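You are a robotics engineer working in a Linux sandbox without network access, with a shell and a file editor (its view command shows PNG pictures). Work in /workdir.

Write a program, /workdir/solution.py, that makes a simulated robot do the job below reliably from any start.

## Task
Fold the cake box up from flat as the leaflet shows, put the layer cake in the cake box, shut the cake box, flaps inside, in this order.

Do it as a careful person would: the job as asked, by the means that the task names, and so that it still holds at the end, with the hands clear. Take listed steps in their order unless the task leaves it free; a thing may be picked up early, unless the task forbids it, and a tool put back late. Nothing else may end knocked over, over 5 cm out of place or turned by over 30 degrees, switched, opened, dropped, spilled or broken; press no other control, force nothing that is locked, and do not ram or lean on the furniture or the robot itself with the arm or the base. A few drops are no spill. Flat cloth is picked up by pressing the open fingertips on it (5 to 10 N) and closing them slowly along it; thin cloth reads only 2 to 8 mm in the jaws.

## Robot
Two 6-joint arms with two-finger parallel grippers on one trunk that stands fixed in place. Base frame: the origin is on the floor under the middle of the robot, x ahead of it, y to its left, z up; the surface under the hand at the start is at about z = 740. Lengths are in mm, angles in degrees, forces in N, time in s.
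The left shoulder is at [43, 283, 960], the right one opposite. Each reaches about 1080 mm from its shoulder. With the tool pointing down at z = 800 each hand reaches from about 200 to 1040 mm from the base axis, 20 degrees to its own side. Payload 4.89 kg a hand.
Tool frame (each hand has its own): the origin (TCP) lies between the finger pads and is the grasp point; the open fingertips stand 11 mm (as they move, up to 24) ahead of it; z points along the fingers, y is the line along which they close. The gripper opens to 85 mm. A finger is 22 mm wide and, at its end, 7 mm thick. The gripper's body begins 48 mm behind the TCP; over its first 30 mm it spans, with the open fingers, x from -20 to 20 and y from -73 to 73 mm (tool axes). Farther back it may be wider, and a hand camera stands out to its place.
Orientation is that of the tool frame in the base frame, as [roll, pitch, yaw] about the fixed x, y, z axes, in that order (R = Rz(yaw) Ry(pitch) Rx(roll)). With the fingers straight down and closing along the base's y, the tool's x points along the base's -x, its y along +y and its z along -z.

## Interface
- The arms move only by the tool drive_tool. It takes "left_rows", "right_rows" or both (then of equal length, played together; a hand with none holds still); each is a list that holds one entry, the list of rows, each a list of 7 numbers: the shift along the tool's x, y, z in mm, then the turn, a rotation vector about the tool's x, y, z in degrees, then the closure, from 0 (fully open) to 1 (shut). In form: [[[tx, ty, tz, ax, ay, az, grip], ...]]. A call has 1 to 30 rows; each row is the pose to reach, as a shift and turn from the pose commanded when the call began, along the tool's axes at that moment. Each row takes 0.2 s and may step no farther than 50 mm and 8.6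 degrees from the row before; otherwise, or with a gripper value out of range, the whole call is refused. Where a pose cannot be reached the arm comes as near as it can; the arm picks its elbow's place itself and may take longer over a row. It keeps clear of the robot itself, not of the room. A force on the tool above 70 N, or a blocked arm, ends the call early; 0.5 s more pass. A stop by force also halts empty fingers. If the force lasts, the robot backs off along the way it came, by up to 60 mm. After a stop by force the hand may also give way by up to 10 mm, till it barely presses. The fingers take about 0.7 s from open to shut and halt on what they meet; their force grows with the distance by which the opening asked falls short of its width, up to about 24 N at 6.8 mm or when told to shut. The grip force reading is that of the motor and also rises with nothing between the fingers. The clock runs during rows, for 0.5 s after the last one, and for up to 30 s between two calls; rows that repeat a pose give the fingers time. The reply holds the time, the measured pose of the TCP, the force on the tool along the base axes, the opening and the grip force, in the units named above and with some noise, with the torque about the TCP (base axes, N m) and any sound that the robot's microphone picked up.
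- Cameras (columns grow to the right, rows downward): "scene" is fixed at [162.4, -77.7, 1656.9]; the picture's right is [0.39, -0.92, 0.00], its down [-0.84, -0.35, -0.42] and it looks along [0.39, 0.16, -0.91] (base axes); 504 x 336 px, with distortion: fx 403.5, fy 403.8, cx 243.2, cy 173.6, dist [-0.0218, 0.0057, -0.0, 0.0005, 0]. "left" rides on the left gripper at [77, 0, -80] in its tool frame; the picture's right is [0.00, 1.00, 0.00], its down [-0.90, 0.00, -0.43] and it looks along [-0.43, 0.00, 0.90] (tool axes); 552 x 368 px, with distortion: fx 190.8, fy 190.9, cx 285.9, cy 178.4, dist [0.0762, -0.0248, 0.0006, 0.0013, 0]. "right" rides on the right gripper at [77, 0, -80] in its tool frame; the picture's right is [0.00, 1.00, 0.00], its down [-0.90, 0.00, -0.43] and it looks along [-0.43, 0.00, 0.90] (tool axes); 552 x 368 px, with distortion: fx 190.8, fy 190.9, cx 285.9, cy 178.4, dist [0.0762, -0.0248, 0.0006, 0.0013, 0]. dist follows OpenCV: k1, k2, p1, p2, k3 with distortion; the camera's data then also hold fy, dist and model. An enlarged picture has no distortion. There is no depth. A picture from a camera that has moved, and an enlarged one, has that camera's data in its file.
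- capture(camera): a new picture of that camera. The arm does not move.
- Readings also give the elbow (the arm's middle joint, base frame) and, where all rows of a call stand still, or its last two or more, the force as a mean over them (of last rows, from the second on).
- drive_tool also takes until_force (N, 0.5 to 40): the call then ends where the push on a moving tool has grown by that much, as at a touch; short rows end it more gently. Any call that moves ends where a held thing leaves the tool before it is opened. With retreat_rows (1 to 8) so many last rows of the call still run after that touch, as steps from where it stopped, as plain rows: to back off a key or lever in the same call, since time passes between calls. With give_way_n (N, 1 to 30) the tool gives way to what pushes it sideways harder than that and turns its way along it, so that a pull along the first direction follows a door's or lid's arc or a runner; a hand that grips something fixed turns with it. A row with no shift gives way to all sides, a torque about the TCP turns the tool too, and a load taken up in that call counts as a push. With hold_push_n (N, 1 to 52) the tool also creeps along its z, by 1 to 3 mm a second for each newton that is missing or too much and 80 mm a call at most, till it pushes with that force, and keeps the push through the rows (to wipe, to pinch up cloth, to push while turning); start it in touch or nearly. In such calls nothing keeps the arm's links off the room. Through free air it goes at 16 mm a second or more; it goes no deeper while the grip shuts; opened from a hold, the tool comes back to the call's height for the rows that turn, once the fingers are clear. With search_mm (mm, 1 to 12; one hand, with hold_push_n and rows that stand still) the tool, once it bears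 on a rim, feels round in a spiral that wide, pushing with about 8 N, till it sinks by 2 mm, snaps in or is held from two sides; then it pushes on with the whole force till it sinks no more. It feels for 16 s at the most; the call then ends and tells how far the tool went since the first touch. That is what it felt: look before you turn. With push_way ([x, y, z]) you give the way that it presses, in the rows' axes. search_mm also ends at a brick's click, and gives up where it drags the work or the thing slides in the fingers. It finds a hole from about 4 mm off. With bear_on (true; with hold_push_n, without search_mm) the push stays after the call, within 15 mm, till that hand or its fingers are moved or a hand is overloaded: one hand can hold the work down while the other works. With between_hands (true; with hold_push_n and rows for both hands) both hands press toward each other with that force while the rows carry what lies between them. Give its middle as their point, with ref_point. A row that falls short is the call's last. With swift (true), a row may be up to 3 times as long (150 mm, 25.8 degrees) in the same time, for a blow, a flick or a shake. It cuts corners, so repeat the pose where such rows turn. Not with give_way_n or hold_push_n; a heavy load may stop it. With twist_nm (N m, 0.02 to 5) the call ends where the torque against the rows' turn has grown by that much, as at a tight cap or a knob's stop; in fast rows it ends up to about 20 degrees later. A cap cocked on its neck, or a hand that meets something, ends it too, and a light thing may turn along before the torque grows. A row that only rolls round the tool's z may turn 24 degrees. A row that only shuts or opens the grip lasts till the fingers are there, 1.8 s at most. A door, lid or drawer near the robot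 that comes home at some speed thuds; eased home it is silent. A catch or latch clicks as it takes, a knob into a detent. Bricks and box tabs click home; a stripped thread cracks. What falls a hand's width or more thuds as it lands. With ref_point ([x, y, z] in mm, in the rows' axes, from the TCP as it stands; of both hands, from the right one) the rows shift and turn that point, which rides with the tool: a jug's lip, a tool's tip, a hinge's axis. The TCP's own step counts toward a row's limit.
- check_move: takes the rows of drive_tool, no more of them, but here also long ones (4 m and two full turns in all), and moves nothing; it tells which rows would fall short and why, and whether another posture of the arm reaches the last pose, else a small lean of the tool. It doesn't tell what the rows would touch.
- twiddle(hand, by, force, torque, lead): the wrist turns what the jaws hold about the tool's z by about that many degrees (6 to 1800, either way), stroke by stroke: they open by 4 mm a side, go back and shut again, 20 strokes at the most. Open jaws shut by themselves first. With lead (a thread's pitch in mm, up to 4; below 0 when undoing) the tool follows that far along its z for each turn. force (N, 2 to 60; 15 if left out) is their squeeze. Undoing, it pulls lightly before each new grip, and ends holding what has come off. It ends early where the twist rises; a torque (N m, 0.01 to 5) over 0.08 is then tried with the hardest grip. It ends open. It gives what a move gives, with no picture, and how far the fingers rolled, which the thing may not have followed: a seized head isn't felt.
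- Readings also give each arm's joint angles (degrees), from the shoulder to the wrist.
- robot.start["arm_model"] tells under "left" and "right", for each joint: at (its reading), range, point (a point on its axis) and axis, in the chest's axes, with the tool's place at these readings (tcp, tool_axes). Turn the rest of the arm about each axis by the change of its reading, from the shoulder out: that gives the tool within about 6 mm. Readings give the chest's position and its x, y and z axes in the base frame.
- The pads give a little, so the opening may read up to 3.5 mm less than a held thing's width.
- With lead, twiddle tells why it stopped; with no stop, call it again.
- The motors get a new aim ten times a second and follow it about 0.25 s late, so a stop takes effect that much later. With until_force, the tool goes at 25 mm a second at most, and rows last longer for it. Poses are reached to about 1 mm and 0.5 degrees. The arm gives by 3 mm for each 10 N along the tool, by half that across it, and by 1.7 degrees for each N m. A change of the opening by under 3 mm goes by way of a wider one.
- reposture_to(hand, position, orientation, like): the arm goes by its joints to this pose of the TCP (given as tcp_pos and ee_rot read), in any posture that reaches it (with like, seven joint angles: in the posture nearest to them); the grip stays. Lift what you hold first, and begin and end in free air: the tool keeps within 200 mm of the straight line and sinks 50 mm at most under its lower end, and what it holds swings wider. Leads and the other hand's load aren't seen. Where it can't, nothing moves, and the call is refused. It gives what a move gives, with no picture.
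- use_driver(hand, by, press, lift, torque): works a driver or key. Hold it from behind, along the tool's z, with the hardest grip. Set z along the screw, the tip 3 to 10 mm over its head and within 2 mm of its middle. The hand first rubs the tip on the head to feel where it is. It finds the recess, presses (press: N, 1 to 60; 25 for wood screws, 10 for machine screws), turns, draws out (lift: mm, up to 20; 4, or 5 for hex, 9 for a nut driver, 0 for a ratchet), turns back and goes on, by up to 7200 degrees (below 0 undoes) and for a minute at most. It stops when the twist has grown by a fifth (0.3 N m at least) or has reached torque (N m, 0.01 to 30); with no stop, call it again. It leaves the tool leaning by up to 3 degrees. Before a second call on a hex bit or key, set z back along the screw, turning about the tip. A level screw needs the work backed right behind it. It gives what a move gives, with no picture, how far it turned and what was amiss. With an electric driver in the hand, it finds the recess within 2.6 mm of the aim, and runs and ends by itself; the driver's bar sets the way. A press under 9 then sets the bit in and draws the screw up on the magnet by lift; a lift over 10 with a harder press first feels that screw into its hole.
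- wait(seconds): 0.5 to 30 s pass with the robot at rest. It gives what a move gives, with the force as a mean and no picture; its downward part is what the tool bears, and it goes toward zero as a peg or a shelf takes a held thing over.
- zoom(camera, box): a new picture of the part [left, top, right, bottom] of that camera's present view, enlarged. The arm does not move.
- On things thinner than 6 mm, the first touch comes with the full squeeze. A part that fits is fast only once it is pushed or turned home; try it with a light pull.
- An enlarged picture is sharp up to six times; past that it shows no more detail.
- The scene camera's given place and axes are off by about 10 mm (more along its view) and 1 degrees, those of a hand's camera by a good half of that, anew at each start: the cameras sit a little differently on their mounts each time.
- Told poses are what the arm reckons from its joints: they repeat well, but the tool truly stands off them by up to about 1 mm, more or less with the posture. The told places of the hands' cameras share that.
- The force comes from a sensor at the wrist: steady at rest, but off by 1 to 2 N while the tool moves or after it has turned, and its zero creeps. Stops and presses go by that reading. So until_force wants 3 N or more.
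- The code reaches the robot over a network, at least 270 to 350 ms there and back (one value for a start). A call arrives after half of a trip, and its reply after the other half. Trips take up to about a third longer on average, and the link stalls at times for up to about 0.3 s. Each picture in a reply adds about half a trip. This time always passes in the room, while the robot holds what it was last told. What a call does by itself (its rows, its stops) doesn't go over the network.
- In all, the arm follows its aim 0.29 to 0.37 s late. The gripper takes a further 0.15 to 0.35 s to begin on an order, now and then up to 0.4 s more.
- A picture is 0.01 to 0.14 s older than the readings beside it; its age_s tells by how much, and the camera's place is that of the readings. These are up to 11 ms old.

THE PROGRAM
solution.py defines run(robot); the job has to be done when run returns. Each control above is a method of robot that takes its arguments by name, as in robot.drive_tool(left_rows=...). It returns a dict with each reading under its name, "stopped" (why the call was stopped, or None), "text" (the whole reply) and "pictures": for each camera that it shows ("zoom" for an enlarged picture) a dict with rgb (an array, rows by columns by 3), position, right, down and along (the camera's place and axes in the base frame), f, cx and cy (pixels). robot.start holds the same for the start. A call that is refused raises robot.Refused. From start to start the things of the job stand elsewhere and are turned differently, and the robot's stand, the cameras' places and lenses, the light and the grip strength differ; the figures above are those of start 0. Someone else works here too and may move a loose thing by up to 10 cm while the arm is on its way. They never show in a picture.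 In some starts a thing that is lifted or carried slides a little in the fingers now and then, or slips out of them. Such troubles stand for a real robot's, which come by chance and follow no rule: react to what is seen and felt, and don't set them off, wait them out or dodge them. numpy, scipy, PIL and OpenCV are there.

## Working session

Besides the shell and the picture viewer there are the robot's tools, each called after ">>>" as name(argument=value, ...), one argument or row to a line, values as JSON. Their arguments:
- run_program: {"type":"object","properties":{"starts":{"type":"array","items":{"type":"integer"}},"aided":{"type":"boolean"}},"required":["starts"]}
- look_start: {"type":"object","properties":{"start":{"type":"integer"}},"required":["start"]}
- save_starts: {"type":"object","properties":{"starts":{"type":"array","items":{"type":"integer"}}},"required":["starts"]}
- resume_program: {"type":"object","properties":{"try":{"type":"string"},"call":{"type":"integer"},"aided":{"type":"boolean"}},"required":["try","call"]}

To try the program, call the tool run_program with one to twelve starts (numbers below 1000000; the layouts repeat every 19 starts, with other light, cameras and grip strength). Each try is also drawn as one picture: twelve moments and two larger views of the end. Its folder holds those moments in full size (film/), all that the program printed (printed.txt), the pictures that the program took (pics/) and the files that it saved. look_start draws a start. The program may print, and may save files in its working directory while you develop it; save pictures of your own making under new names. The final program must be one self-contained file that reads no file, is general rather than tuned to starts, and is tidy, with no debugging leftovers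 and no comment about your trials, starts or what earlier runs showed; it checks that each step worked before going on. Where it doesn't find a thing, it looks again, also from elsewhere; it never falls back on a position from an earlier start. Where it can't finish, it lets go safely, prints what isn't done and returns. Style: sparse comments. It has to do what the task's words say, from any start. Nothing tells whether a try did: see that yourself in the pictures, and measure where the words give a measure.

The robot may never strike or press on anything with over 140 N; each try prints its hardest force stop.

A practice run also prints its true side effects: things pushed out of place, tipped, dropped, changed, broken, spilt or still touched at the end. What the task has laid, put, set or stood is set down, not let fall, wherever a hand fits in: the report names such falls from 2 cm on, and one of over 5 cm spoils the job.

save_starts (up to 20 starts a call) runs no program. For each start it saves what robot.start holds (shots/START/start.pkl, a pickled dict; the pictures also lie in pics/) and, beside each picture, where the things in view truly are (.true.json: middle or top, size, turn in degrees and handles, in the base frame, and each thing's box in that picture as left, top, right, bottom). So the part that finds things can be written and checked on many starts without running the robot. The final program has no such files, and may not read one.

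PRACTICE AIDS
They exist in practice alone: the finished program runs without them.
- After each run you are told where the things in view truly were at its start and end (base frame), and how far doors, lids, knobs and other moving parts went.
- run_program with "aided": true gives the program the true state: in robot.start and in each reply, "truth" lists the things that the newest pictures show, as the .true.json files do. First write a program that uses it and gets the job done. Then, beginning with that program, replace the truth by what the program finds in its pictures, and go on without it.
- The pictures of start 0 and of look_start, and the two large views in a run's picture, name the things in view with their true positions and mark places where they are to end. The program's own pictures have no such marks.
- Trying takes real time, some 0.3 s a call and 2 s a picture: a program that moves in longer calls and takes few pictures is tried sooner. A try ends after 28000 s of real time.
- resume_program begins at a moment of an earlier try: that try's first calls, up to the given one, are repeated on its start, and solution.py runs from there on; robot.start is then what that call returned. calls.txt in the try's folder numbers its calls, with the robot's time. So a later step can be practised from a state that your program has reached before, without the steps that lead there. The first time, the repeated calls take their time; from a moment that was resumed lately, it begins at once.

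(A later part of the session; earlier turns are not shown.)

>>> run_program(
  starts=[19,20,21,22,23,24,25,26,27,28,32,34],
  aided=true,
)

```text
start 19: the program ran to its end; ended at 14 s after 15 calls; force stops 0; side effects: none; picture: runs/043_start19/film.png
truly, at the start (base frame, mm): cake box middle [437.0, 150.0, 741.0], turned -40.0 degrees; layer cake middle [497.0, -134.0, 767.0], turned -42.0 degrees; cake box inside top [437.0, 151.0, 742.0], turned -40.0 degrees; cake box lid middle [525.0, 256.0, 741.0], turned to 0.0 degrees (shut 90.0, open 0.0); cake box lid flap middle [566.0, 304.0, 741.0], turned to 0.0 degrees (shut 90.0, open 0.0); cake box left lid wing middle [449.0, 324.0, 741.0], turned to 0.0 degrees (shut 90.0, open 0.0); cake box back wall middle [482.0, 204.0, 741.0], turned to 0.0 degrees (shut 90.0, open 0.0); cake box right lid wing middle [606.0, 192.0, 741.0], turned to 0.0 degrees (shut 90.0, open 0.0); cake box left side middle [351.0, 223.0, 741.0], turned to -0.0 degrees (shut 90.0, open 0.0); cake board middle [497.0, -134.0, 746.0], turned -46.0 degrees; box leaflet middle [782.0, 163.0, 873.0], turned -97.0 degrees; cake box right side middle [522.0, 78.0, 741.0], turned to -0.0 degrees (shut 90.0, open 0.0); cake box front wall middle [391.0, 96.0, 741.0], turned to -0.0 degrees (shut 90.0, open 0.0); cake box left front ear middle [303.0, 166.0, 741.0], turned to -0.0 degrees (shut 90.0, open 0.0); cake box wall top middle [376.0, 78.0, 741.0], turned to -0.0 degrees (shut 90.0, open 0.0); cake box inner wall middle [361.0, 61.0, 741.0], turned to -0.0 degrees (shut 90.0, open 0.0)
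truly, at the end (base frame, mm): cake box middle [437.0, 150.0, 741.0], turned -40.0 degrees; layer cake middle [497.0, -134.0, 767.0], turned -42.0 degrees; cake box inside top [437.0, 151.0, 742.0], turned -40.0 degrees; cake box back wall middle [482.0, 204.0, 741.0], turned to 0.0 degrees (shut 90.0, open 0.0); cake box lid middle [525.0, 256.0, 741.0], turned to 0.0 degrees (shut 90.0, open 0.0); cake box front wall middle [391.0, 96.0, 741.0], turned to -0.0 degrees (shut 90.0, open 0.0); cake box left side middle [351.0, 223.0, 741.0], turned to -0.0 degrees (shut 90.0, open 0.0); cake box right side middle [522.0, 78.0, 741.0], turned to -0.0 degrees (shut 90.0, open 0.0); cake box wall top middle [376.0, 78.0, 741.0], turned to -0.0 degrees (shut 90.0, open 0.0); cake box right lid wing middle [606.0, 192.0, 741.0], turned to 0.0 degrees (shut 90.0, open 0.0); cake box left lid wing middle [449.0, 324.0, 741.0], turned to 0.0 degrees (shut 90.0, open 0.0); cake box inner wall middle [361.0, 61.0, 741.0], turned to -0.0 degrees (shut 90.0, open 0.0); cake box left front ear middle [303.0, 166.0, 741.0], turned to -0.0 degrees (shut 90.0, open 0.0); cake box right front ear middle [474.0, 22.0, 741.0], turned to -0.0 degrees (shut 90.0, open 0.0); cake box lid flap middle [566.0, 304.0, 741.0], turned to 0.0 degrees (shut 90.0, open 0.0); cake board middle [497.0, -134.0, 746.0], turned -46.0 degrees
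truly, parts that move: cake box lid turns from 90 (shut) to 0 (open) degrees: 0 at the start, 0 to 0 on the way, 0 at the end; cake box lid flap turns from 90 (shut) to 0 (open) degrees: 0 at the start, 0 to 0 on the way, 0 at the end; cake box left lid wing turns from 90 (shut) to 0 (open) degrees: 0 at the start, 0 to 0 on the way, 0 at the end; cake box back wall turns from 90 (shut) to 0 (open) degrees: 0 at the start, 0 to 0 on the way, 0 at the end; cake box right lid wing turns from 90 (shut) to 0 (open) degrees: 0 at the start, 0 to 0 on the way, 0 at the end; cake box left side turns from 90 (shut) to 0 (open) degrees: -0 at the start, -0 to -0 on the way, -0 at the end; cake box right side turns from 90 (shut) to 0 (open) degrees: -0 at the start, -0 to -0 on the way, -0 at the end; cake box front wall turns from 90 (shut) to 0 (open) degrees: -0 at the start, -0 to -0 on the way, -0 at the end
': [459.0, 312.0, 741.0], 'now': 0.0, 'shut_open': [90.0, 0.0]}, {'name': 'cake box inner wall', 'centre': [361.0, 61.0, 741.0], 'handles': [[353.0, 51.0, 741.0]], 'moves': 'turns', 'axis': [-0.76, 0.64, 0.0], 'pivot': [375.0, 77.0, 741.0], 'now': -0.0, 'shut_open': [90.0, 0.0]}, {'name': 'cake box left front ear', 'centre': [303.0, 166.0, 741.0], 'handles': [[297.0, 144.0, 741.0]], 'moves': 'turns', 'axis': [-0.76, 0.64, 0.0], 'pivot': [320.0, 187.0, 741.0], 'now': -0.0, 'shut_open': [90.0, 0.0]}, {'name': 'cake box right front ear', 'centre': [474.0, 22.0, 741.0], 'handles': [[458.0, 8.0, 741.0]], 'moves': 'turns', 'axis': [-0.76, 0.64, 0.0], 'pivot': [492.0, 42.0, 741.0], 'now': -0.0, 'shut_open': [90.0, 0.0]}, {'name': 'cake box lid flap', 'centre': [566.0, 304.0, 741.0], 'handles': [[572.0, 311.0, 741.0]], 'moves': 'turns', 'axis': [0.76, -0.64, 0.0], 'pivot': [555.0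, 291.0, 741.0], 'now': 0.0, 'shut_open': [90.0, 0.0]}, {'name': 'cake board', 'centre': [497.0, -134.0, 746.0], 'size': [200.0, 130.0, 12.0], 'yaw': -46.0, 'tilt': 0, 'foot_top_z': [740.0, 752.0]}], 'pictures': {}}
{'left': {'at': [-2.88, -4.09, 0.0, 111.45, 107.35, 89.95, -2.89], 'range': [[-170.0, 170.0], [-95.0, 112.0], [0.0, 0.0], [2.0, 164.0], [-66.0, 273.0], [-170.0, 170.0], [-175.0, 175.0]], 'point': [[60.0, 420.0, 0.0], [66.9, 282.2, 0.0], [66.9, 282.2, 0.0], [30.1, 411.5, 423.9], [403.8, 430.3, 307.0], [410.1, 303.4, 307.0], [510.0, 308.4, 206.9]], 'axis': [[0.0, 0.0, -1.0], [-0.0502, 0.9987, 0.0], [0.0, 0.0, 0.0], [-0.0502, 0.9987, 0.0], [0.0502, -0.9987, 0.0], [0.9987, 0.0502, -0.0002], [0.0002, 0.0008, 1.0]], 'slides': [False, False, False, False, False, False, False], 'tcp': [510.0, 308.3, 64.9], 'tool_axes': [[-1.0, 0.0001, 0.0002], [0.0001, 1.0, -0.0008], [-0.0002, -0.0008, -1.0]]}, 'right': {'at': [3.53, 21.92, 0.0, 82.94, 104.79, 90.0, 3.61], 'range': [[-170.0, 170.0], [-95.0, 112.0], [0.0, 0.0], [2.0, 164.0], [-66.0, 273.0], [-170.0, 170.0], [-175.0, 175.0]], 'point': [[60.0, -420.0, 0.0], [51.5, -282.3, 0.0], [51.5, -282.3, 0.0], [217.9, -403.2, 394.3], [596.1, -379.9, 293.8], [588.3, -253.1, 293.8], [688.0, -247.0, 193.6]], 'axis': [[0.0, 0.0, 1.0], [-0.0616, 0.9981, 0.0], [0.0, 0.0, 0.0], [-0.0616, 0.9981, 0.0], [0.0616, -0.9981, 0.0], [-0.9981, -0.0616, 0.0012], [-0.0012, -0.0001, -1.0]], 'slides': [False, False, False, False, False, False, False], 'tcp': [687.8, -247.0, 51.6], 'tool_axes': [[-1.0, 0.0013, 0.0012], [0.0013, 1.0, -0.0001], [-0.0012, -0.0001, -1.0]]}}

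start 20: the program ran to its end; ended at 13 s after 11 calls; force stops 0; side effects: none; picture: runs/043_start20/film.png
truly, at the start (base frame, mm): cake box middle [358.0, 244.0, 741.0], turned -68.0 degrees; layer cake middle [419.0, -29.0, 767.0], turned 81.0 degrees; cake box inside top [359.0, 244.0, 742.0], turned -68.0 degrees; cake board middle [419.0, -29.0, 746.0], turned 77.0 degrees; cake box left lid wing middle [448.0, 392.0, 741.0], turned to 0.0 degrees (shut 90.0, open 0.0); cake box right side middle [400.0, 140.0, 741.0], turned to -0.0 degrees (shut 90.0, open 0.0); cake box right lid wing middle [527.0, 203.0, 741.0], turned to 0.0 degrees (shut 90.0, open 0.0); cake box lid flap middle [543.0, 321.0, 741.0], turned to 0.0 degrees (shut 90.0, open 0.0); cake box right front ear middle [332.0, 112.0, 741.0], turned to -0.0 degrees (shut 90.0, open 0.0); box leaflet middle [719.0, 265.0, 873.0], turned -78.0 degrees; cake box lid middle [485.0, 296.0, 741.0], turned to 0.0 degrees (shut 90.0, open 0.0)
truly, at the end (base frame, mm): cake box middle [358.0, 244.0, 741.0], turned -68.0 degrees; layer cake middle [419.0, -29.0, 767.0], turned 81.0 degrees; cake box inside top [359.0, 244.0, 742.0], turned -68.0 degrees; cake box back wall middle [423.0, 271.0, 741.0], turned to 0.0 degrees (shut 90.0, open 0.0); cake box lid middle [485.0, 296.0, 741.0], turned to 0.0 degrees (shut 90.0, open 0.0); cake box front wall middle [292.0, 217.0, 741.0], turned to -0.0 degrees (shut 90.0, open 0.0); cake box right side middle [400.0, 140.0, 741.0], turned to -0.0 degrees (shut 90.0, open 0.0); cake box left side middle [315.0, 348.0, 741.0], turned to -0.0 degrees (shut 90.0, open 0.0); cake box wall top middle [271.0, 208.0, 741.0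], turned to -0.0 degrees (shut 90.0, open 0.0); cake box right lid wing middle [527.0, 203.0, 741.0], turned to 0.0 degrees (shut 90.0, open 0.0); cake box left lid wing middle [448.0, 392.0, 741.0], turned to 0.0 degrees (shut 90.0, open 0.0); cake box inner wall middle [250.0, 199.0, 741.0], turned to -0.0 degrees (shut 90.0, open 0.0); cake box right front ear middle [332.0, 112.0, 741.0], turned to -0.0 degrees (shut 90.0, open 0.0); cake box left front ear middle [247.0, 319.0, 741.0], turned to -0.0 degrees (shut 90.0, open 0.0); cake box lid flap middle [543.0, 321.0, 741.0], turned to 0.0 degrees (shut 90.0, open 0.0); box leaflet middle [719.0, 265.0, 873.0], turned -78.0 degrees
truly, parts that move: cake box left lid wing turns from 90 (shut) to 0 (open) degrees: 0 at the start, 0 to 0 on the way, 0 at the end; cake box right side turns from 90 (shut) to 0 (open) degrees: -0 at the start, -0 to -0 on the way, -0 at the end; cake box right lid wing turns from 90 (shut) to 0 (open) degrees: 0 at the start, 0 to 0 on the way, 0 at the end; cake box lid flap turns from 90 (shut) to 0 (open) degrees: 0 at the start, 0 to 0 on the way, 0 at the end; cake box right front ear turns from 90 (shut) to 0 (open) degrees: -0 at the start, -0 to -0 on the way, -0 at the end; cake box lid turns from 90 (shut) to 0 (open) degrees: 0 at the start, 0 to 0 on the way, 0 at the end; cake box left side turns from 90 (shut) to 0 (open) degrees: -0 at the start, -0 to -0 on the way, -0 at the end; cake box back wall turns from 90 (shut) to 0 (open) degrees: 0 at the start, 0 to 0 on the way, 0 at the end
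11.2 [4.7, -19.1, 0.0, 119.3, 100.1, 90.1, -95.3] [1.5, -35.0, 0.0, 126.7, 91.6, 90.0, -8.6]

start 21: the program ran to its end; ended at 12 s after 11 calls; force stops 0; side effects: none; picture: runs/043_start21/film.png
truly, at the start (base frame, mm): cake box middle [461.0, 197.0, 741.0], turned -32.0 degrees; layer cake middle [469.0, -185.0, 767.0], turned -112.0 degrees; cake box inside top [461.0, 198.0, 742.0], turned -32.0 degrees; cake box lid flap middle [566.0, 368.0, 741.0], turned to 0.0 degrees (shut 90.0, open 0.0); cake board middle [469.0, -185.0, 746.0], turned -116.0 degrees; cake box right lid wing middle [622.0, 263.0, 741.0], turned to 0.0 degrees (shut 90.0, open 0.0); cake box lid middle [533.0, 315.0, 741.0], turned to 0.0 degrees (shut 90.0, open 0.0); box leaflet middle [752.0, 175.0, 873.0], turned -88.0 degrees; cake box right front ear middle [517.0, 76.0, 741.0], turned to -0.0 degrees (shut 90.0, open 0.0); cake box back wall middle [498.0, 258.0, 741.0], turned to 0.0 degrees (shut 90.0, open 0.0); cake box left lid wing middle [447.0, 371.0, 741.0], turned to 0.0 degrees (shut 90.0, open 0.0); cake box right side middle [556.0, 139.0, 741.0], turned to -0.0 degrees (shut 90.0, open 0.0); cake box inner wall middle [399.0, 98.0, 741.0], turned to -0.0 degrees (shut 90.0, open 0.0); cake box wall top middle [411.0, 117.0, 741.0], turned to -0.0 degrees (shut 90.0, open 0.0); cake box front wall middle [423.0, 137.0, 741.0], turned to -0.0 degrees (shut 90.0, open 0.0); cake box left side middle [365.0, 256.0, 741.0], turned to -0.0 degrees (shut 90.0, open 0.0)
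truly, at the end (base frame, mm): cake box middle [461.0, 197.0, 741.0], turned -32.0 degrees; layer cake middle [469.0, -185.0, 767.0], turned -112.0 degrees; cake box inside top [461.0, 198.0, 742.0], turned -32.0 degrees; cake box back wall middle [498.0, 258.0, 741.0], turned to 0.0 degrees (shut 90.0, open 0.0); cake box lid middle [533.0, 315.0, 741.0], turned to 0.0 degrees (shut 90.0, open 0.0); cake box front wall middle [423.0, 137.0, 741.0], turned to -0.0 degrees (shut 90.0, open 0.0); cake box right side middle [556.0, 139.0, 741.0], turned to -0.0 degrees (shut 90.0, open 0.0); cake box left side middle [365.0, 256.0, 741.0], turned to -0.0 degrees (shut 90.0, open 0.0); cake board middle [469.0, -185.0, 746.0], turned -116.0 degrees; cake box wall top middle [411.0, 117.0, 741.0], turned to -0.0 degrees (shut 90.0, open 0.0); cake box right lid wing middle [622.0, 263.0, 741.0], turned to 0.0 degrees (shut 90.0, open 0.0); cake box left lid wing middle [447.0, 371.0, 741.0], turned to 0.0 degrees (shut 90.0, open 0.0); cake box inner wall middle [399.0, 98.0, 741.0], turned to -0.0 degrees (shut 90.0, open 0.0); cake box right front ear middle [517.0, 76.0, 741.0], turned to -0.0 degrees (shut 90.0, open 0.0); cake box left front ear middle [326.0, 193.0, 741.0], turned to -0.0 degrees (shut 90.0, open 0.0); cake box lid flap middle [566.0, 368.0, 741.0], turned to 0.0 degrees (shut 90.0, open 0.0)
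truly, parts that move: cake box lid flap turns from 90 (shut) to 0 (open) degrees: 0 at the start, 0 to 0 on the way, 0 at the end; cake box right lid wing turns from 90 (shut) to 0 (open) degrees: 0 at the start, 0 to 0 on the way, 0 at the end; cake box lid turns from 90 (shut) to 0 (open) degrees: 0 at the start, 0 to 0 on the way, 0 at the end; cake box right front ear turns from 90 (shut) to 0 (open) degrees: -0 at the start, -0 to -0 on the way, -0 at the end; cake box back wall turns from 90 (shut) to 0 (open) degrees: 0 at the start, 0 to 0 on the way, 0 at the end; cake box left lid wing turns from 90 (shut) to 0 (open) degrees: 0 at the start, 0 to 0 on the way, 0 at the end; cake box right side turns from 90 (shut) to 0 (open) degrees: -0 at the start, -0 to -0 on the way, -0 at the end; cake box inner wall turns from 90 (shut) to 0 (open) degrees: -0 at the start, -0 to -0 on the way, -0 at the end
10.5 [7.5, -5.2, 0.0, 108.6, 103.4, 90.1, -92.5] [1.0, -21.1, 0.0, 119.8, 98.5, 89.9, -9.0]

start 22: the program ran to its end; ended at 14 s after 11 calls; force stops 0; side effects: none; picture: runs/043_start22/film.png
truly, at the start (base frame, mm): cake box middle [410.0, 207.0, 741.0], turned -73.0 degrees; layer cake middle [479.0, -180.0, 767.0], turned 59.0 degrees; cake box inside top [411.0, 207.0, 742.0], turned -73.0 degrees; box leaflet middle [778.0, 289.0, 873.0], turned -77.0 degrees; cake box left lid wing middle [514.0, 346.0, 741.0], turned to 0.0 degrees (shut 90.0, open 0.0); cake board middle [479.0, -180.0, 746.0], turned 55.0 degrees; cake box lid flap middle [602.0, 266.0, 741.0], turned to 0.0 degrees (shut 90.0, open 0.0); cake box lid middle [541.0, 247.0, 741.0], turned to 0.0 degrees (shut 90.0, open 0.0); cake box back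 wall middle [477.0, 228.0, 741.0], turned to 0.0 degrees (shut 90.0, open 0.0); cake box left side middle [377.0, 314.0, 741.0], turned to -0.0 degrees (shut 90.0, open 0.0); cake box right lid wing middle [574.0, 150.0, 741.0], turned to 0.0 degrees (shut 90.0, open 0.0); cake box left front ear middle [306.0, 292.0, 741.0], turned to -0.0 degrees (shut 90.0, open 0.0); cake box right side middle [443.0, 100.0, 741.0], turned to -0.0 degrees (shut 90.0, open 0.0)
truly, at the end (base frame, mm): cake box middle [410.0, 207.0, 741.0], turned -73.0 degrees; layer cake middle [479.0, -180.0, 767.0], turned 59.0 degrees; cake box inside top [411.0, 207.0, 742.0], turned -73.0 degrees; cake box back wall middle [477.0, 228.0, 741.0], turned to 0.0 degrees (shut 90.0, open 0.0); cake box lid middle [541.0, 247.0, 741.0], turned to 0.0 degrees (shut 90.0, open 0.0); cake box front wall middle [342.0, 186.0, 741.0], turned to -0.0 degrees (shut 90.0, open 0.0); cake box left side middle [377.0, 314.0, 741.0], turned to -0.0 degrees (shut 90.0, open 0.0); cake box right side middle [443.0, 100.0, 741.0], turned to -0.0 degrees (shut 90.0, open 0.0); cake box wall top middle [320.0, 179.0, 741.0], turned to -0.0 degrees (shut 90.0, open 0.0); cake box left lid wing middle [514.0, 346.0, 741.0], turned to 0.0 degrees (shut 90.0, open 0.0); cake box right lid wing middle [574.0, 150.0, 741.0], turned to 0.0 degrees (shut 90.0, open 0.0); cake board middle [479.0, -180.0, 746.0], turned 55.0 degrees; cake box inner wall middle [298.0, 173.0, 741.0], turned to -0.0 degrees (shut 90.0, open 0.0); cake box left front ear middle [306.0, 292.0, 741.0], turned to -0.0 degrees (shut 90.0, open 0.0); cake box right front ear middle [371.0, 78.0, 741.0], turned to -0.0 degrees (shut 90.0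, open 0.0); cake box lid flap middle [602.0, 266.0, 741.0], turned to 0.0 degrees (shut 90.0, open 0.0)
truly, parts that move: cake box left lid wing turns from 90 (shut) to 0 (open) degrees: 0 at the start, 0 to 0 on the way, 0 at the end; cake box lid flap turns from 90 (shut) to 0 (open) degrees: 0 at the start, 0 to 0 on the way, 0 at the end; cake box lid turns from 90 (shut) to 0 (open) degrees: 0 at the start, 0 to 0 on the way, 0 at the end; cake box back wall turns from 90 (shut) to 0 (open) degrees: 0 at the start, 0 to 0 on the way, 0 at the end; cake box left side turns from 90 (shut) to 0 (open) degrees: -0 at the start, -0 to -0 on the way, -0 at the end; cake box right lid wing turns from 90 (shut) to 0 (open) degrees: 0 at the start, 0 to 0 on the way, 0 at the end; cake box left front ear turns from 90 (shut) to 0 (open) degrees: -0 at the start, -0 to -0 on the way, -0 at the end; cake box right side turns from 90 (shut) to 0 (open) degrees: -0 at the start, -0 to -0 on the way, -0 at the end
12.5 [9.6, -9.0, 0.0, 111.9, 102.8, 90.0, -90.3] [1.2, -26.6, 0.0, 123.0, 96.5, 90.0, -9.1]

start 23: the program ran to its end; ended at 11 s after 11 calls; force stops 0; side effects: none; picture: runs/043_start23/film.png
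truly, at the start (base frame, mm): cake box middle [503.0, 224.0, 741.0], turned -149.0 degrees; layer cake middle [541.0, -186.0, 767.0], turned 53.0 degrees; cake box inside top [504.0, 223.0, 742.0], turned -149.0 degrees; cake board middle [541.0, -186.0, 746.0], turned 49.0 degrees; cake box wall top middle [454.0, 305.0, 741.0], turned to -0.0 degrees (shut 90.0, open 0.0); cake box inner wall middle [442.0, 324.0, 741.0], turned to -0.0 degrees (shut 90.0, open 0.0); cake box front wall middle [466.0, 285.0, 741.0], turned to -0.0 degrees (shut 90.0, open 0.0); cake box left front ear middle [560.0, 346.0, 741.0], turned to -0.0 degrees (shut 90.0, open 0.0); cake box left side middle [599.0, 282.0, 741.0], turned to -0.0 degrees (shut 90.0, open 0.0); cake box lid flap middle [607.0, 53.0, 741.0], turned to 0.0 degrees (shut 90.0, open 0.0); cake box right lid wing middle [488.0, 51.0, 741.0], turned to 0.0 degrees (shut 90.0, open 0.0); cake box right front ear middle [369.0, 230.0, 741.0], turned to -0.0 degrees (shut 90.0, open 0.0); cake box lid middle [574.0, 107.0, 741.0], turned to 0.0 degrees (shut 90.0, open 0.0); cake box back wall middle [540.0, 164.0, 741.0], turned to 0.0 degrees (shut 90.0, open 0.0); cake box right side middle [407.0, 166.0, 741.0], turned to -0.0 degrees (shut 90.0, open 0.0); box leaflet middle [802.0, 284.0, 873.0], turned -88.0 degrees
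truly, at the end (base frame, mm): cake box middle [503.0, 224.0, 741.0], turned -149.0 degrees; layer cake middle [541.0, -186.0, 767.0], turned 53.0 degrees; cake box inside top [504.0, 223.0, 742.0], turned -149.0 degrees; cake box back wall middle [540.0, 164.0, 741.0], turned to 0.0 degrees (shut 90.0, open 0.0); cake box lid middle [574.0, 107.0, 741.0], turned to 0.0 degrees (shut 90.0, open 0.0); cake box front wall middle [466.0, 285.0, 741.0], turned to -0.0 degrees (shut 90.0, open 0.0); cake box right side middle [407.0, 166.0, 741.0], turned to -0.0 degrees (shut 90.0, open 0.0); cake box left side middle [599.0, 282.0, 741.0], turned to -0.0 degrees (shut 90.0, open 0.0); cake box wall top middle [454.0, 305.0, 741.0], turned to -0.0 degrees (shut 90.0, open 0.0); cake board middle [541.0, -186.0, 746.0], turned 49.0 degrees; cake box right lid wing middle [488.0, 51.0, 741.0], turned to 0.0 degrees (shut 90.0, open 0.0); cake box left lid wing middle [664.0, 157.0, 741.0], turned to 0.0 degrees (shut 90.0, open 0.0); cake box inner wall middle [442.0, 324.0, 741.0], turned to -0.0 degrees (shut 90.0, open 0.0); cake box right front ear middle [369.0, 230.0, 741.0], turned to -0.0 degrees (shut 90.0, open 0.0); cake box left front ear middle [560.0, 346.0, 741.0], turned to -0.0 degrees (shut 90.0, open 0.0); cake box lid flap middle [607.0, 53.0, 741.0], turned to 0.0 degrees (shut 90.0, open 0.0)
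truly, parts that move: cake box wall top turns from 90 (shut) to 0 (open) degrees: -0 at the start, -0 to -0 on the way, -0 at the end; cake box inner wall turns from 90 (shut) to 0 (open) degrees: -0 at the start, -0 to -0 on the way, -0 at the end; cake box front wall turns from 90 (shut) to 0 (open) degrees: -0 at the start, -0 to -0 on the way, -0 at the end; cake box left front ear turns from 90 (shut) to 0 (open) degrees: -0 at the start, -0 to -0 on the way, -0 at the end; cake box left side turns from 90 (shut) to 0 (open) degrees: -0 at the start, -0 to -0 on the way, -0 at the end; cake box lid flap turns from 90 (shut) to 0 (open) degrees: 0 at the start, 0 to 0 on the way, 0 at the end; cake box right lid wing turns from 90 (shut) to 0 (open) degrees: 0 at the start, 0 to 0 on the way, 0 at the end; cake box right front ear turns from 90 (shut) to 0 (open) degrees: -0 at the start, -0 to -0 on the way, -0 at the end
10.3 [11.1, 2.4, 0.0, 101.2, 103.5, 89.6, -88.7] [0.9, -15.0, 0.0, 115.9, 100.9, 89.9, -9.0]

start 24: the program ran to its end; ended at 12 s after 11 calls; force stops 0; side effects: none; picture: runs/043_start24/film.png
truly, at the start (base frame, mm): cake box middle [430.0, 112.0, 741.0], turned -49.0 degrees; layer cake middle [423.0, -150.0, 767.0], turned -45.0 degrees; cake box inside top [431.0, 113.0, 742.0], turned -49.0 degrees; cake box left lid wing middle [468.0, 282.0, 741.0], turned to 0.0 degrees (shut 90.0, open 0.0); cake box lid flap middle [581.0, 244.0, 741.0], turned to 0.0 degrees (shut 90.0, open 0.0); cake box lid middle [533.0, 203.0, 741.0], turned to 0.0 degrees (shut 90.0, open 0.0); cake box back wall middle [483.0, 159.0, 741.0], turned to 0.0 degrees (shut 90.0, open 0.0); cake box right lid wing middle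 [603.0, 127.0, 741.0], turned to 0.0 degrees (shut 90.0, open 0.0); cake box left side middle [356.0, 197.0, 741.0], turned to -0.0 degrees (shut 90.0, open 0.0); cake board middle [423.0, -150.0, 746.0], turned -49.0 degrees; cake box left front ear middle [300.0, 148.0, 741.0], turned to -0.0 degrees (shut 90.0, open 0.0); cake box right side middle [503.0, 28.0, 741.0], turned to -0.0 degrees (shut 90.0, open 0.0); cake box front wall middle [376.0, 66.0, 741.0], turned to -0.0 degrees (shut 90.0, open 0.0); cake box right front ear middle [447.0, -21.0, 741.0], turned to -0.0 degrees (shut 90.0, open 0.0); box leaflet middle [774.0, 17.0, 873.0], turned -100.0 degrees; cake box wall top middle [359.0, 50.0, 741.0], turned to -0.0 degrees (shut 90.0, open 0.0)
truly, at the end (base frame, mm): cake box middle [430.0, 112.0, 741.0], turned -49.0 degrees; layer cake middle [423.0, -150.0, 767.0], turned -45.0 degrees; cake box inside top [431.0, 113.0, 742.0], turned -49.0 degrees; cake box back wall middle [483.0, 159.0, 741.0], turned to 0.0 degrees (shut 90.0, open 0.0); cake box lid middle [533.0, 203.0, 741.0], turned to 0.0 degrees (shut 90.0, open 0.0); cake box front wall middle [376.0, 66.0, 741.0], turned to -0.0 degrees (shut 90.0, open 0.0); cake box right side middle [503.0, 28.0, 741.0], turned to -0.0 degrees (shut 90.0, open 0.0); cake box left side middle [356.0, 197.0, 741.0], turned to -0.0 degrees (shut 90.0, open 0.0); cake box wall top middle [359.0, 50.0, 741.0], turned to -0.0 degrees (shut 90.0, open 0.0); cake box right lid wing middle [603.0, 127.0, 741.0], turned to 0.0 degrees (shut 90.0, open 0.0); cake box left lid wing middle [468.0, 282.0, 741.0], turned to 0.0 degrees (shut 90.0, open 0.0); cake box inner wall middle [342.0, 35.0, 741.0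], turned to -0.0 degrees (shut 90.0, open 0.0); cake box right front ear middle [447.0, -21.0, 741.0], turned to -0.0 degrees (shut 90.0, open 0.0); cake box left front ear middle [300.0, 148.0, 741.0], turned to -0.0 degrees (shut 90.0, open 0.0); cake box lid flap middle [581.0, 244.0, 741.0], turned to 0.0 degrees (shut 90.0, open 0.0); cake board middle [423.0, -150.0, 746.0], turned -49.0 degrees
truly, parts that move: cake box left lid wing turns from 90 (shut) to 0 (open) degrees: 0 at the start, 0 to 0 on the way, 0 at the end; cake box lid flap turns from 90 (shut) to 0 (open) degrees: 0 at the start, 0 to 0 on the way, 0 at the end; cake box lid turns from 90 (shut) to 0 (open) degrees: 0 at the start, 0 to 0 on the way, 0 at the end; cake box back wall turns from 90 (shut) to 0 (open) degrees: 0 at the start, 0 to 0 on the way, 0 at the end; cake box right lid wing turns from 90 (shut) to 0 (open) degrees: 0 at the start, 0 to 0 on the way, 0 at the end; cake box left side turns from 90 (shut) to 0 (open) degrees: -0 at the start, -0 to -0 on the way, -0 at the end; cake box left front ear turns from 90 (shut) to 0 (open) degrees: -0 at the start, -0 to -0 on the way, -0 at the end; cake box right side turns from 90 (shut) to 0 (open) degrees: -0 at the start, -0 to -0 on the way, -0 at the end
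10.7 [19.3, -1.4, 0.0, 105.2, 103.8, 89.8, -80.6] [-5.1, -26.9, 0.0, 123.1, 96.4, 89.8, -15.1]

start 25: the program ran to its end; ended at 11 s after 11 calls; force stops 0; side effects: none; picture: runs/043_start25/film.png
truly, at the start (base frame, mm): cake box middle [451.0, 128.0, 741.0], turned -10.0 degrees; layer cake middle [477.0, -171.0, 767.0], turned -24.0 degrees; cake box inside top [452.0, 129.0, 742.0], turned -10.0 degrees; cake box right lid wing middle [577.0, 248.0, 741.0], turned to 0.0 degrees (shut 90.0, open 0.0); cake box lid flap middle [487.0, 326.0, 741.0], turned to 0.0 degrees (shut 90.0, open 0.0); cake box lid middle [476.0, 264.0, 741.0], turned to 0.0 degrees (shut 90.0, open 0.0); cake box back wall middle [464.0, 198.0, 741.0], turned to 0.0 degrees (shut 90.0, open 0.0); cake box left lid wing middle [375.0, 285.0, 741.0], turned to 0.0 degrees (shut 90.0, open 0.0); cake box right side middle [562.0, 108.0, 741.0], turned to -0.0 degrees (shut 90.0, open 0.0); cake board middle [477.0, -171.0, 746.0], turned -28.0 degrees; cake box left side middle [341.0, 148.0, 741.0], turned to -0.0 degrees (shut 90.0, open 0.0); cake box front wall middle [439.0, 59.0, 741.0], turned to -0.0 degrees (shut 90.0, open 0.0); cake box right front ear middle [548.0, 35.0, 741.0], turned to -0.0 degrees (shut 90.0, open 0.0); box leaflet middle [754.0, 38.0, 873.0], turned -103.0 degrees; cake box wall top middle [435.0, 36.0, 741.0], turned to -0.0 degrees (shut 90.0, open 0.0); cake box inner wall middle [431.0, 13.0, 741.0], turned to -0.0 degrees (shut 90.0, open 0.0)
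truly, at the end (base frame, mm): cake box middle [451.0, 128.0, 741.0], turned -10.0 degrees; layer cake middle [477.0, -171.0, 767.0], turned -24.0 degrees; cake box inside top [452.0, 129.0, 742.0], turned -10.0 degrees; cake box back wall middle [464.0, 198.0, 741.0], turned to 0.0 degrees (shut 90.0, open 0.0); cake box lid middle [476.0, 264.0, 741.0], turned to 0.0 degrees (shut 90.0, open 0.0); cake box front wall middle [439.0, 59.0, 741.0], turned to -0.0 degrees (shut 90.0, open 0.0); cake box left side middle [341.0, 148.0, 741.0], turned to -0.0 degrees (shut 90.0, open 0.0); cake box right side middle [562.0, 108.0, 741.0], turned to -0.0 degrees (shut 90.0, open 0.0); cake box wall top middle [435.0, 36.0, 741.0], turned to -0.0 degrees (shut 90.0, open 0.0); cake box left lid wing middle [375.0, 285.0, 741.0], turned to 0.0 degrees (shut 90.0, open 0.0); cake box right lid wing middle [577.0, 248.0, 741.0], turned to 0.0 degrees (shut 90.0, open 0.0); cake box inner wall middle [431.0, 13.0, 741.0], turned to -0.0 degrees (shut 90.0, open 0.0); cake board middle [477.0, -171.0, 746.0], turned -28.0 degrees; cake box left front ear middle [328.0, 75.0, 741.0], turned to -0.0 degrees (shut 90.0, open 0.0); cake box right front ear middle [548.0, 35.0, 741.0], turned to -0.0 degrees (shut 90.0, open 0.0); cake box lid flap middle [487.0, 326.0, 741.0], turned to 0.0 degrees (shut 90.0, open 0.0)
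truly, parts that move: cake box right lid wing turns from 90 (shut) to 0 (open) degrees: 0 at the start, 0 to 0 on the way, 0 at the end; cake box lid flap turns from 90 (shut) to 0 (open) degrees: 0 at the start, 0 to 0 on the way, 0 at the end; cake box lid turns from 90 (shut) to 0 (open) degrees: 0 at the start, 0 to 0 on the way, 0 at the end; cake box back wall turns from 90 (shut) to 0 (open) degrees: 0 at the start, 0 to 0 on the way, 0 at the end; cake box left lid wing turns from 90 (shut) to 0 (open) degrees: 0 at the start, 0 to 0 on the way, 0 at the end; cake box right side turns from 90 (shut) to 0 (open) degrees: -0 at the start, -0 to -0 on the way, -0 at the end; cake box left side turns from 90 (shut) to 0 (open) degrees: -0 at the start, -0 to -0 on the way, -0 at the end; cake box front wall turns from 90 (shut) to 0 (open) degrees: -0 at the start, -0 to -0 on the way, -0 at the end
10.4 [16.1, -3.7, 0.0, 107.3, 103.4, 90.1, -83.9] [0.6, -25.0, 0.0, 122.1, 97.0, 90.1, -9.3]

start 26: the program ran to its end; ended at 12 s after 11 calls; force stops 0; side effects: none; picture: runs/043_start26/film.png
truly, at the start (base frame, mm): cake box middle [406.0, 194.0, 741.0], turned -108.0 degrees; layer cake middle [422.0, -131.0, 767.0], turned 176.0 degrees; cake box inside top [407.0, 193.0, 742.0], turned -108.0 degrees; cake box right lid wing middle [507.0, 52.0, 741.0], turned to 0.0 degrees (shut 90.0, open 0.0); cake board middle [422.0, -131.0, 746.0], turned 172.0 degrees; cake box left side middle [441.0, 300.0, 741.0], turned to -0.0 degrees (shut 90.0, open 0.0); cake box lid flap middle [597.0, 131.0, 741.0], turned to 0.0 degrees (shut 90.0, open 0.0); box leaflet middle [730.0, 160.0, 873.0], turned -90.0 degrees; cake box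 left lid wing middle [572.0, 247.0, 741.0], turned to 0.0 degrees (shut 90.0, open 0.0); cake box left front ear middle [371.0, 323.0, 741.0], turned to -0.0 degrees (shut 90.0, open 0.0); cake box lid middle [537.0, 151.0, 741.0], turned to 0.0 degrees (shut 90.0, open 0.0); cake box right side middle [371.0, 87.0, 741.0], turned to -0.0 degrees (shut 90.0, open 0.0); cake box back wall middle [473.0, 172.0, 741.0], turned to 0.0 degrees (shut 90.0, open 0.0); cake box front wall middle [339.0, 216.0, 741.0], turned to -0.0 degrees (shut 90.0, open 0.0); cake box wall top middle [317.0, 223.0, 741.0], turned to -0.0 degrees (shut 90.0, open 0.0); cake box right front ear middle [301.0, 111.0, 741.0], turned to -0.0 degrees (shut 90.0, open 0.0)
truly, at the end (base frame, mm): cake box middle [406.0, 194.0, 741.0], turned -108.0 degrees; layer cake middle [422.0, -131.0, 767.0], turned 176.0 degrees; cake box inside top [407.0, 193.0, 742.0], turned -108.0 degrees; cake box back wall middle [473.0, 172.0, 741.0], turned to 0.0 degrees (shut 90.0, open 0.0); cake box lid middle [537.0, 151.0, 741.0], turned to 0.0 degrees (shut 90.0, open 0.0); cake box front wall middle [339.0, 216.0, 741.0], turned to -0.0 degrees (shut 90.0, open 0.0); cake box right side middle [371.0, 87.0, 741.0], turned to -0.0 degrees (shut 90.0, open 0.0); cake box left side middle [441.0, 300.0, 741.0], turned to -0.0 degrees (shut 90.0, open 0.0); cake box wall top middle [317.0, 223.0, 741.0], turned to -0.0 degrees (shut 90.0, open 0.0); cake box right lid wing middle [507.0, 52.0, 741.0], turned to 0.0 degrees (shut 90.0, open 0.0); cake box left lid wing middle [572.0, 247.0, 741.0], turned to 0.0 degrees (shut 90.0, open 0.0); cake box inner wall middle [295.0, 230.0, 741.0], turned to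 -0.0 degrees (shut 90.0, open 0.0); cake box right front ear middle [301.0, 111.0, 741.0], turned to -0.0 degrees (shut 90.0, open 0.0); cake box left front ear middle [371.0, 323.0, 741.0], turned to -0.0 degrees (shut 90.0, open 0.0); cake box lid flap middle [597.0, 131.0, 741.0], turned to 0.0 degrees (shut 90.0, open 0.0); cake board middle [422.0, -131.0, 746.0], turned 172.0 degrees
truly, parts that move: cake box right lid wing turns from 90 (shut) to 0 (open) degrees: 0 at the start, 0 to 0 on the way, 0 at the end; cake box left side turns from 90 (shut) to 0 (open) degrees: -0 at the start, -0 to -0 on the way, -0 at the end; cake box lid flap turns from 90 (shut) to 0 (open) degrees: 0 at the start, 0 to 0 on the way, 0 at the end; cake box left lid wing turns from 90 (shut) to 0 (open) degrees: 0 at the start, 0 to 0 on the way, 0 at the end; cake box left front ear turns from 90 (shut) to 0 (open) degrees: -0 at the start, -0 to -0 on the way, -0 at the end; cake box lid turns from 90 (shut) to 0 (open) degrees: 0 at the start, 0 to 0 on the way, 0 at the end; cake box right side turns from 90 (shut) to 0 (open) degrees: -0 at the start, -0 to -0 on the way, -0 at the end; cake box back wall turns from 90 (shut) to 0 (open) degrees: 0 at the start, 0 to 0 on the way, 0 at the end
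11.1 [14.5, -6.8, 0.0, 110.0, 103.0, 89.9, -85.6] [1.5, -27.1, 0.0, 123.2, 96.1, 90.3, -8.7]

start 27: the program ran to its end; ended at 12 s after 11 calls; force stops 0; side effects: none; picture: runs/043_start27/film.png
truly, at the start (base frame, mm): cake box middle [437.0, 212.0, 741.0], turned -157.0 degrees; layer cake middle [516.0, -201.0, 767.0], turned -50.0 degrees; cake box inside top [437.0, 211.0, 742.0], turned -157.0 degrees; cake board middle [516.0, -201.0, 746.0], turned -54.0 degrees; box leaflet middle [712.0, 268.0, 873.0], turned -76.0 degrees; cake box left front ear middle [511.0, 324.0, 741.0], turned to -0.0 degrees (shut 90.0, open 0.0); cake box left side middle [540.0, 256.0, 741.0], turned to -0.0 degrees (shut 90.0, open 0.0); cake box lid flap middle [515.0, 27.0, 741.0], turned to 0.0 degrees (shut 90.0, open 0.0); cake box wall top middle [400.0, 299.0, 741.0], turned to -0.0 degrees (shut 90.0, open 0.0); cake box inner wall middle [392.0, 320.0, 741.0], turned to -0.0 degrees (shut 90.0, open 0.0); cake box front wall middle [410.0, 278.0, 741.0], turned to -0.0 degrees (shut 90.0, open 0.0); cake box lid middle [490.0, 85.0, 741.0], turned to 0.0 degrees (shut 90.0, open 0.0); cake box back wall middle [464.0, 147.0, 741.0], turned to 0.0 degrees (shut 90.0, open 0.0); cake box left lid wing middle [586.0, 123.0, 741.0], turned to 0.0 degrees (shut 90.0, open 0.0); cake box right lid wing middle [397.0, 43.0, 741.0], turned to 0.0 degrees (shut 90.0, open 0.0); cake box right front ear middle [305.0, 237.0, 741.0], turned to -0.0 degrees (shut 90.0, open 0.0)
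truly, at the end (base frame, mm): cake box middle [437.0, 212.0, 741.0], turned -157.0 degrees; layer cake middle [516.0, -201.0, 767.0], turned -50.0 degrees; cake box inside top [437.0, 211.0, 742.0], turned -157.0 degrees; cake box back wall middle [464.0, 147.0, 741.0], turned to 0.0 degrees (shut 90.0, open 0.0); cake box lid middle [490.0, 85.0, 741.0], turned to 0.0 degrees (shut 90.0, open 0.0); cake box front wall middle [410.0, 278.0, 741.0], turned to -0.0 degrees (shut 90.0, open 0.0); cake box left side middle [540.0, 256.0, 741.0], turned to -0.0 degrees (shut 90.0, open 0.0); cake box right side middle [334.0, 169.0, 741.0], turned to -0.0 degrees (shut 90.0, open 0.0); cake box wall top middle [400.0, 299.0, 741.0], turned to -0.0 degrees (shut 90.0, open 0.0); cake box left lid wing middle [586.0, 123.0, 741.0], turned to 0.0 degrees (shut 90.0, open 0.0); cake box right lid wing middle [397.0, 43.0, 741.0], turned to 0.0 degrees (shut 90.0, open 0.0); cake box inner wall middle [392.0, 320.0, 741.0], turned to -0.0 degrees (shut 90.0, open 0.0); cake box left front ear middle [511.0, 324.0, 741.0], turned to -0.0 degrees (shut 90.0, open 0.0); cake box right front ear middle [305.0, 237.0, 741.0], turned to -0.0 degrees (shut 90.0, open 0.0); cake box lid flap middle [515.0, 27.0, 741.0], turned to 0.0 degrees (shut 90.0, open 0.0); box leaflet middle [712.0, 268.0, 873.0], turned -76.0 degrees
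truly, parts that move: cake box left front ear turns from 90 (shut) to 0 (open) degrees: -0 at the start, -0 to -0 on the way, -0 at the end; cake box left side turns from 90 (shut) to 0 (open) degrees: -0 at the start, -0 to -0 on the way, -0 at the end; cake box lid flap turns from 90 (shut) to 0 (open) degrees: 0 at the start, 0 to 0 on the way, 0 at the end; cake box wall top turns from 90 (shut) to 0 (open) degrees: -0 at the start, -0 to -0 on the way, -0 at the end; cake box inner wall turns from 90 (shut) to 0 (open) degrees: -0 at the start, -0 to -0 on the way, -0 at the end; cake box front wall turns from 90 (shut) to 0 (open) degrees: -0 at the start, -0 to -0 on the way, -0 at the end; cake box lid turns from 90 (shut) to 0 (open) degrees: 0 at the start, 0 to 0 on the way, 0 at the end; cake box back wall turns from 90 (shut) to 0 (open) degrees: 0 at the start, 0 to 0 on the way, 0 at the end
10.8 [14.9, -5.4, 0.0, 109.0, 103.7, 89.8, -85.3] [1.2, -25.5, 0.0, 122.2, 96.5, 90.1, -8.8]

start 28: the program ran to its end; ended at 12 s after 11 calls; force stops 0; side effects: none; picture: runs/043_start28/film.png
truly, at the start (base frame, mm): cake box middle [369.0, 84.0, 741.0], turned -12.0 degrees; layer cake middle [384.0, -264.0, 767.0], turned -54.0 degrees; cake box inside top [369.0, 85.0, 742.0], turned -12.0 degrees; box leaflet middle [659.0, 187.0, 873.0], turned -92.0 degrees; cake board middle [384.0, -264.0, 746.0], turned -58.0 degrees; cake box right lid wing middle [499.0, 199.0, 741.0], turned to 0.0 degrees (shut 90.0, open 0.0); cake box lid flap middle [411.0, 280.0, 741.0], turned to 0.0 degrees (shut 90.0, open 0.0); cake box lid middle [398.0, 218.0, 741.0], turned to 0.0 degrees (shut 90.0, open 0.0); cake box right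 front ear middle [462.0, -13.0, 741.0], turned to -0.0 degrees (shut 90.0, open 0.0); cake box right side middle [478.0, 60.0, 741.0], turned to -0.0 degrees (shut 90.0, open 0.0); cake box back wall middle [384.0, 153.0, 741.0], turned to 0.0 degrees (shut 90.0, open 0.0); cake box inner wall middle [344.0, -31.0, 741.0], turned to -0.0 degrees (shut 90.0, open 0.0); cake box wall top middle [349.0, -8.0, 741.0], turned to -0.0 degrees (shut 90.0, open 0.0); cake box left lid wing middle [298.0, 243.0, 741.0], turned to 0.0 degrees (shut 90.0, open 0.0); cake box front wall middle [354.0, 15.0, 741.0], turned to -0.0 degrees (shut 90.0, open 0.0)
truly, at the end (base frame, mm): cake box middle [369.0, 84.0, 741.0], turned -12.0 degrees; layer cake middle [384.0, -264.0, 767.0], turned -54.0 degrees; cake box inside top [369.0, 85.0, 742.0], turned -12.0 degrees; cake box back wall middle [384.0, 153.0, 741.0], turned to 0.0 degrees (shut 90.0, open 0.0); cake box lid middle [398.0, 218.0, 741.0], turned to 0.0 degrees (shut 90.0, open 0.0); cake box front wall middle [354.0, 15.0, 741.0], turned to -0.0 degrees (shut 90.0, open 0.0); cake board middle [384.0, -264.0, 746.0], turned -58.0 degrees; cake box left side middle [259.0, 108.0, 741.0], turned to -0.0 degrees (shut 90.0, open 0.0); cake box right side middle [478.0, 60.0, 741.0], turned to -0.0 degrees (shut 90.0, open 0.0); cake box wall top middle [349.0, -8.0, 741.0], turned to -0.0 degrees (shut 90.0, open 0.0); cake box right lid wing middle [499.0, 199.0, 741.0], turned to 0.0 degrees (shut 90.0, open 0.0); cake box left lid wing middle [298.0, 243.0, 741.0], turned to 0.0 degrees (shut 90.0, open 0.0); cake box inner wall middle [344.0, -31.0, 741.0], turned to -0.0 degrees (shut 90.0, open 0.0); cake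 box left front ear middle [244.0, 35.0, 741.0], turned to -0.0 degrees (shut 90.0, open 0.0); cake box right front ear middle [462.0, -13.0, 741.0], turned to -0.0 degrees (shut 90.0, open 0.0); cake box lid flap middle [411.0, 280.0, 741.0], turned to 0.0 degrees (shut 90.0, open 0.0)
truly, parts that move: cake box right lid wing turns from 90 (shut) to 0 (open) degrees: 0 at the start, 0 to 0 on the way, 0 at the end; cake box lid flap turns from 90 (shut) to 0 (open) degrees: 0 at the start, 0 to 0 on the way, 0 at the end; cake box lid turns from 90 (shut) to 0 (open) degrees: 0 at the start, 0 to 0 on the way, 0 at the end; cake box right front ear turns from 90 (shut) to 0 (open) degrees: -0 at the start, -0 to -0 on the way, -0 at the end; cake box right side turns from 90 (shut) to 0 (open) degrees: -0 at the start, -0 to -0 on the way, -0 at the end; cake box back wall turns from 90 (shut) to 0 (open) degrees: 0 at the start, 0 to 0 on the way, 0 at the end; cake box inner wall turns from 90 (shut) to 0 (open) degrees: -0 at the start, -0 to -0 on the way, -0 at the end; cake box wall top turns from 90 (shut) to 0 (open) degrees: -0 at the start, -0 to -0 on the way, -0 at the end
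10.7 [25.1, -9.4, 0.0, 112.3, 103.1, 89.7, -74.9] [-11.0, -42.4, 0.0, 129.0, 86.7, 90.0, -21.1]

start 32: the program ran to its end; ended at 12 s after 11 calls; force stops 0; side effects: none; picture: runs/043_start32/film.png
truly, at the start (base frame, mm): cake box middle [779.0, 71.0, 741.0], turned -141.0 degrees; layer cake middle [625.0, -81.0, 767.0], turned -49.0 degrees; cake box inside top [780.0, 70.0, 742.0], turned -141.0 degrees; cake box inner wall middle [706.0, 162.0, 741.0], turned to -0.0 degrees (shut 90.0, open 0.0); cake box wall top middle [720.0, 144.0, 741.0], turned to -0.0 degrees (shut 90.0, open 0.0); cake box front wall middle [735.0, 126.0, 741.0], turned to -0.0 degrees (shut 90.0, open 0.0); cake board middle [625.0, -81.0, 746.0], turned -53.0 degrees; cake box left front ear middle [819.0, 199.0, 741.0], turned to -0.0 degrees (shut 90.0, open 0.0); cake box right front ear middle [646.0, 59.0, 741.0], turned to -0.0 degrees (shut 90.0, open 0.0); cake box right lid wing middle [788.0, -102.0, 741.0], turned to 0.0 degrees (shut 90.0, open 0.0); cake box left side middle [866.0, 142.0, 741.0], turned to -0.0 degrees (shut 90.0, open 0.0); cake box right side middle [692.0, 1.0, 741.0], turned to -0.0 degrees (shut 90.0, open 0.0); cake box back wall middle [824.0, 16.0, 741.0], turned to 0.0 degrees (shut 90.0, open 0.0)
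truly, at the end (base frame, mm): cake box middle [779.0, 71.0, 741.0], turned -141.0 degrees; layer cake middle [625.0, -81.0, 767.0], turned -49.0 degrees; cake box inside top [780.0, 70.0, 742.0], turned -141.0 degrees; cake box front wall middle [735.0, 126.0, 741.0], turned to -0.0 degrees (shut 90.0, open 0.0); cake box wall top middle [720.0, 144.0, 741.0], turned to -0.0 degrees (shut 90.0, open 0.0); cake box right side middle [692.0, 1.0, 741.0], turned to -0.0 degrees (shut 90.0, open 0.0); cake box inner wall middle [706.0, 162.0, 741.0], turned to -0.0 degrees (shut 90.0, open 0.0); cake box right front ear middle [646.0, 59.0, 741.0], turned to -0.0 degrees (shut 90.0, open 0.0); cake box back wall middle [824.0, 16.0, 741.0], turned to 0.0 degrees (shut 90.0, open 0.0); cake box left side middle [866.0, 142.0, 741.0], turned to -0.0 degrees (shut 90.0, open 0.0); cake box left front ear middle [819.0, 199.0, 741.0], turned to -0.0 degrees (shut 90.0, open 0.0); cake box lid middle [866.0, -36.0, 741.0], turned to 0.0 degrees (shut 90.0, open 0.0); cake board middle [625.0, -81.0, 746.0], turned -53.0 degrees; cake box right lid wing middle [788.0, -102.0, 741.0], turned to 0.0 degrees (shut 90.0, open 0.0); cake box left lid wing middle [947.0, 27.0, 741.0], turned to 0.0 degrees (shut 90.0, open 0.0); cake box lid flap middle [906.0, -85.0, 741.0], turned to 0.0 degrees (shut 90.0, open 0.0)
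truly, parts that move: cake box inner wall turns from 90 (shut) to 0 (open) degrees: -0 at the start, -0 to -0 on the way, -0 at the end; cake box wall top turns from 90 (shut) to 0 (open) degrees: -0 at the start, -0 to -0 on the way, -0 at the end; cake box front wall turns from 90 (shut) to 0 (open) degrees: -0 at the start, -0 to -0 on the way, -0 at the end; cake box left front ear turns from 90 (shut) to 0 (open) degrees: -0 at the start, -0 to -0 on the way, -0 at the end; cake box right front ear turns from 90 (shut) to 0 (open) degrees: -0 at the start, -0 to -0 on the way, -0 at the end; cake box right lid wing turns from 90 (shut) to 0 (open) degrees: 0 at the start, 0 to 0 on the way, 0 at the end; cake box left side turns from 90 (shut) to 0 (open) degrees: -0 at the start, -0 to -0 on the way, -0 at the end; cake box right side turns from 90 (shut) to 0 (open) degrees: -0 at the start, -0 to -0 on the way, -0 at the end
10.4 [16.9, 37.3, 0.0, 53.5, 90.6, 90.0, -83.2] [-10.8, 20.9, 0.0, 77.9, 99.0, 90.2, -20.9]

start 34: the program ran to its end; ended at 13 s after 11 calls; force stops 0; side effects: none; picture: runs/043_start34/film.png
truly, at the start (base frame, mm): cake box middle [801.0, 126.0, 741.0], turned -23.0 degrees; layer cake middle [673.0, -142.0, 767.0], turned -156.0 degrees; cake box inside top [802.0, 127.0, 742.0], turned -23.0 degrees; cake board middle [673.0, -142.0, 746.0], turned -160.0 degrees; cake box left side middle [698.0, 169.0, 741.0], turned to -0.0 degrees (shut 90.0, open 0.0); cake box left lid wing middle [760.0, 295.0, 741.0], turned to 0.0 degrees (shut 90.0, open 0.0); cake box left front ear middle [670.0, 100.0, 741.0], turned to -0.0 degrees (shut 90.0, open 0.0); cake box inner wall middle [756.0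, 17.0, 741.0], turned to -0.0 degrees (shut 90.0, open 0.0); cake box wall top middle [765.0, 39.0, 741.0], turned to -0.0 degrees (shut 90.0, open 0.0); cake box back wall middle [828.0, 191.0, 741.0], turned to 0.0 degrees (shut 90.0, open 0.0); cake box lid middle [854.0, 253.0, 741.0], turned to 0.0 degrees (shut 90.0, open 0.0); cake box front wall middle [774.0, 60.0, 741.0], turned to -0.0 degrees (shut 90.0, open 0.0); cake box right front ear middle [876.0, 14.0, 741.0], turned to -0.0 degrees (shut 90.0, open 0.0); cake box lid flap middle [878.0, 311.0, 741.0], turned to 0.0 degrees (shut 90.0, open 0.0); cake box right side middle [905.0, 82.0, 741.0], turned to -0.0 degrees (shut 90.0, open 0.0)
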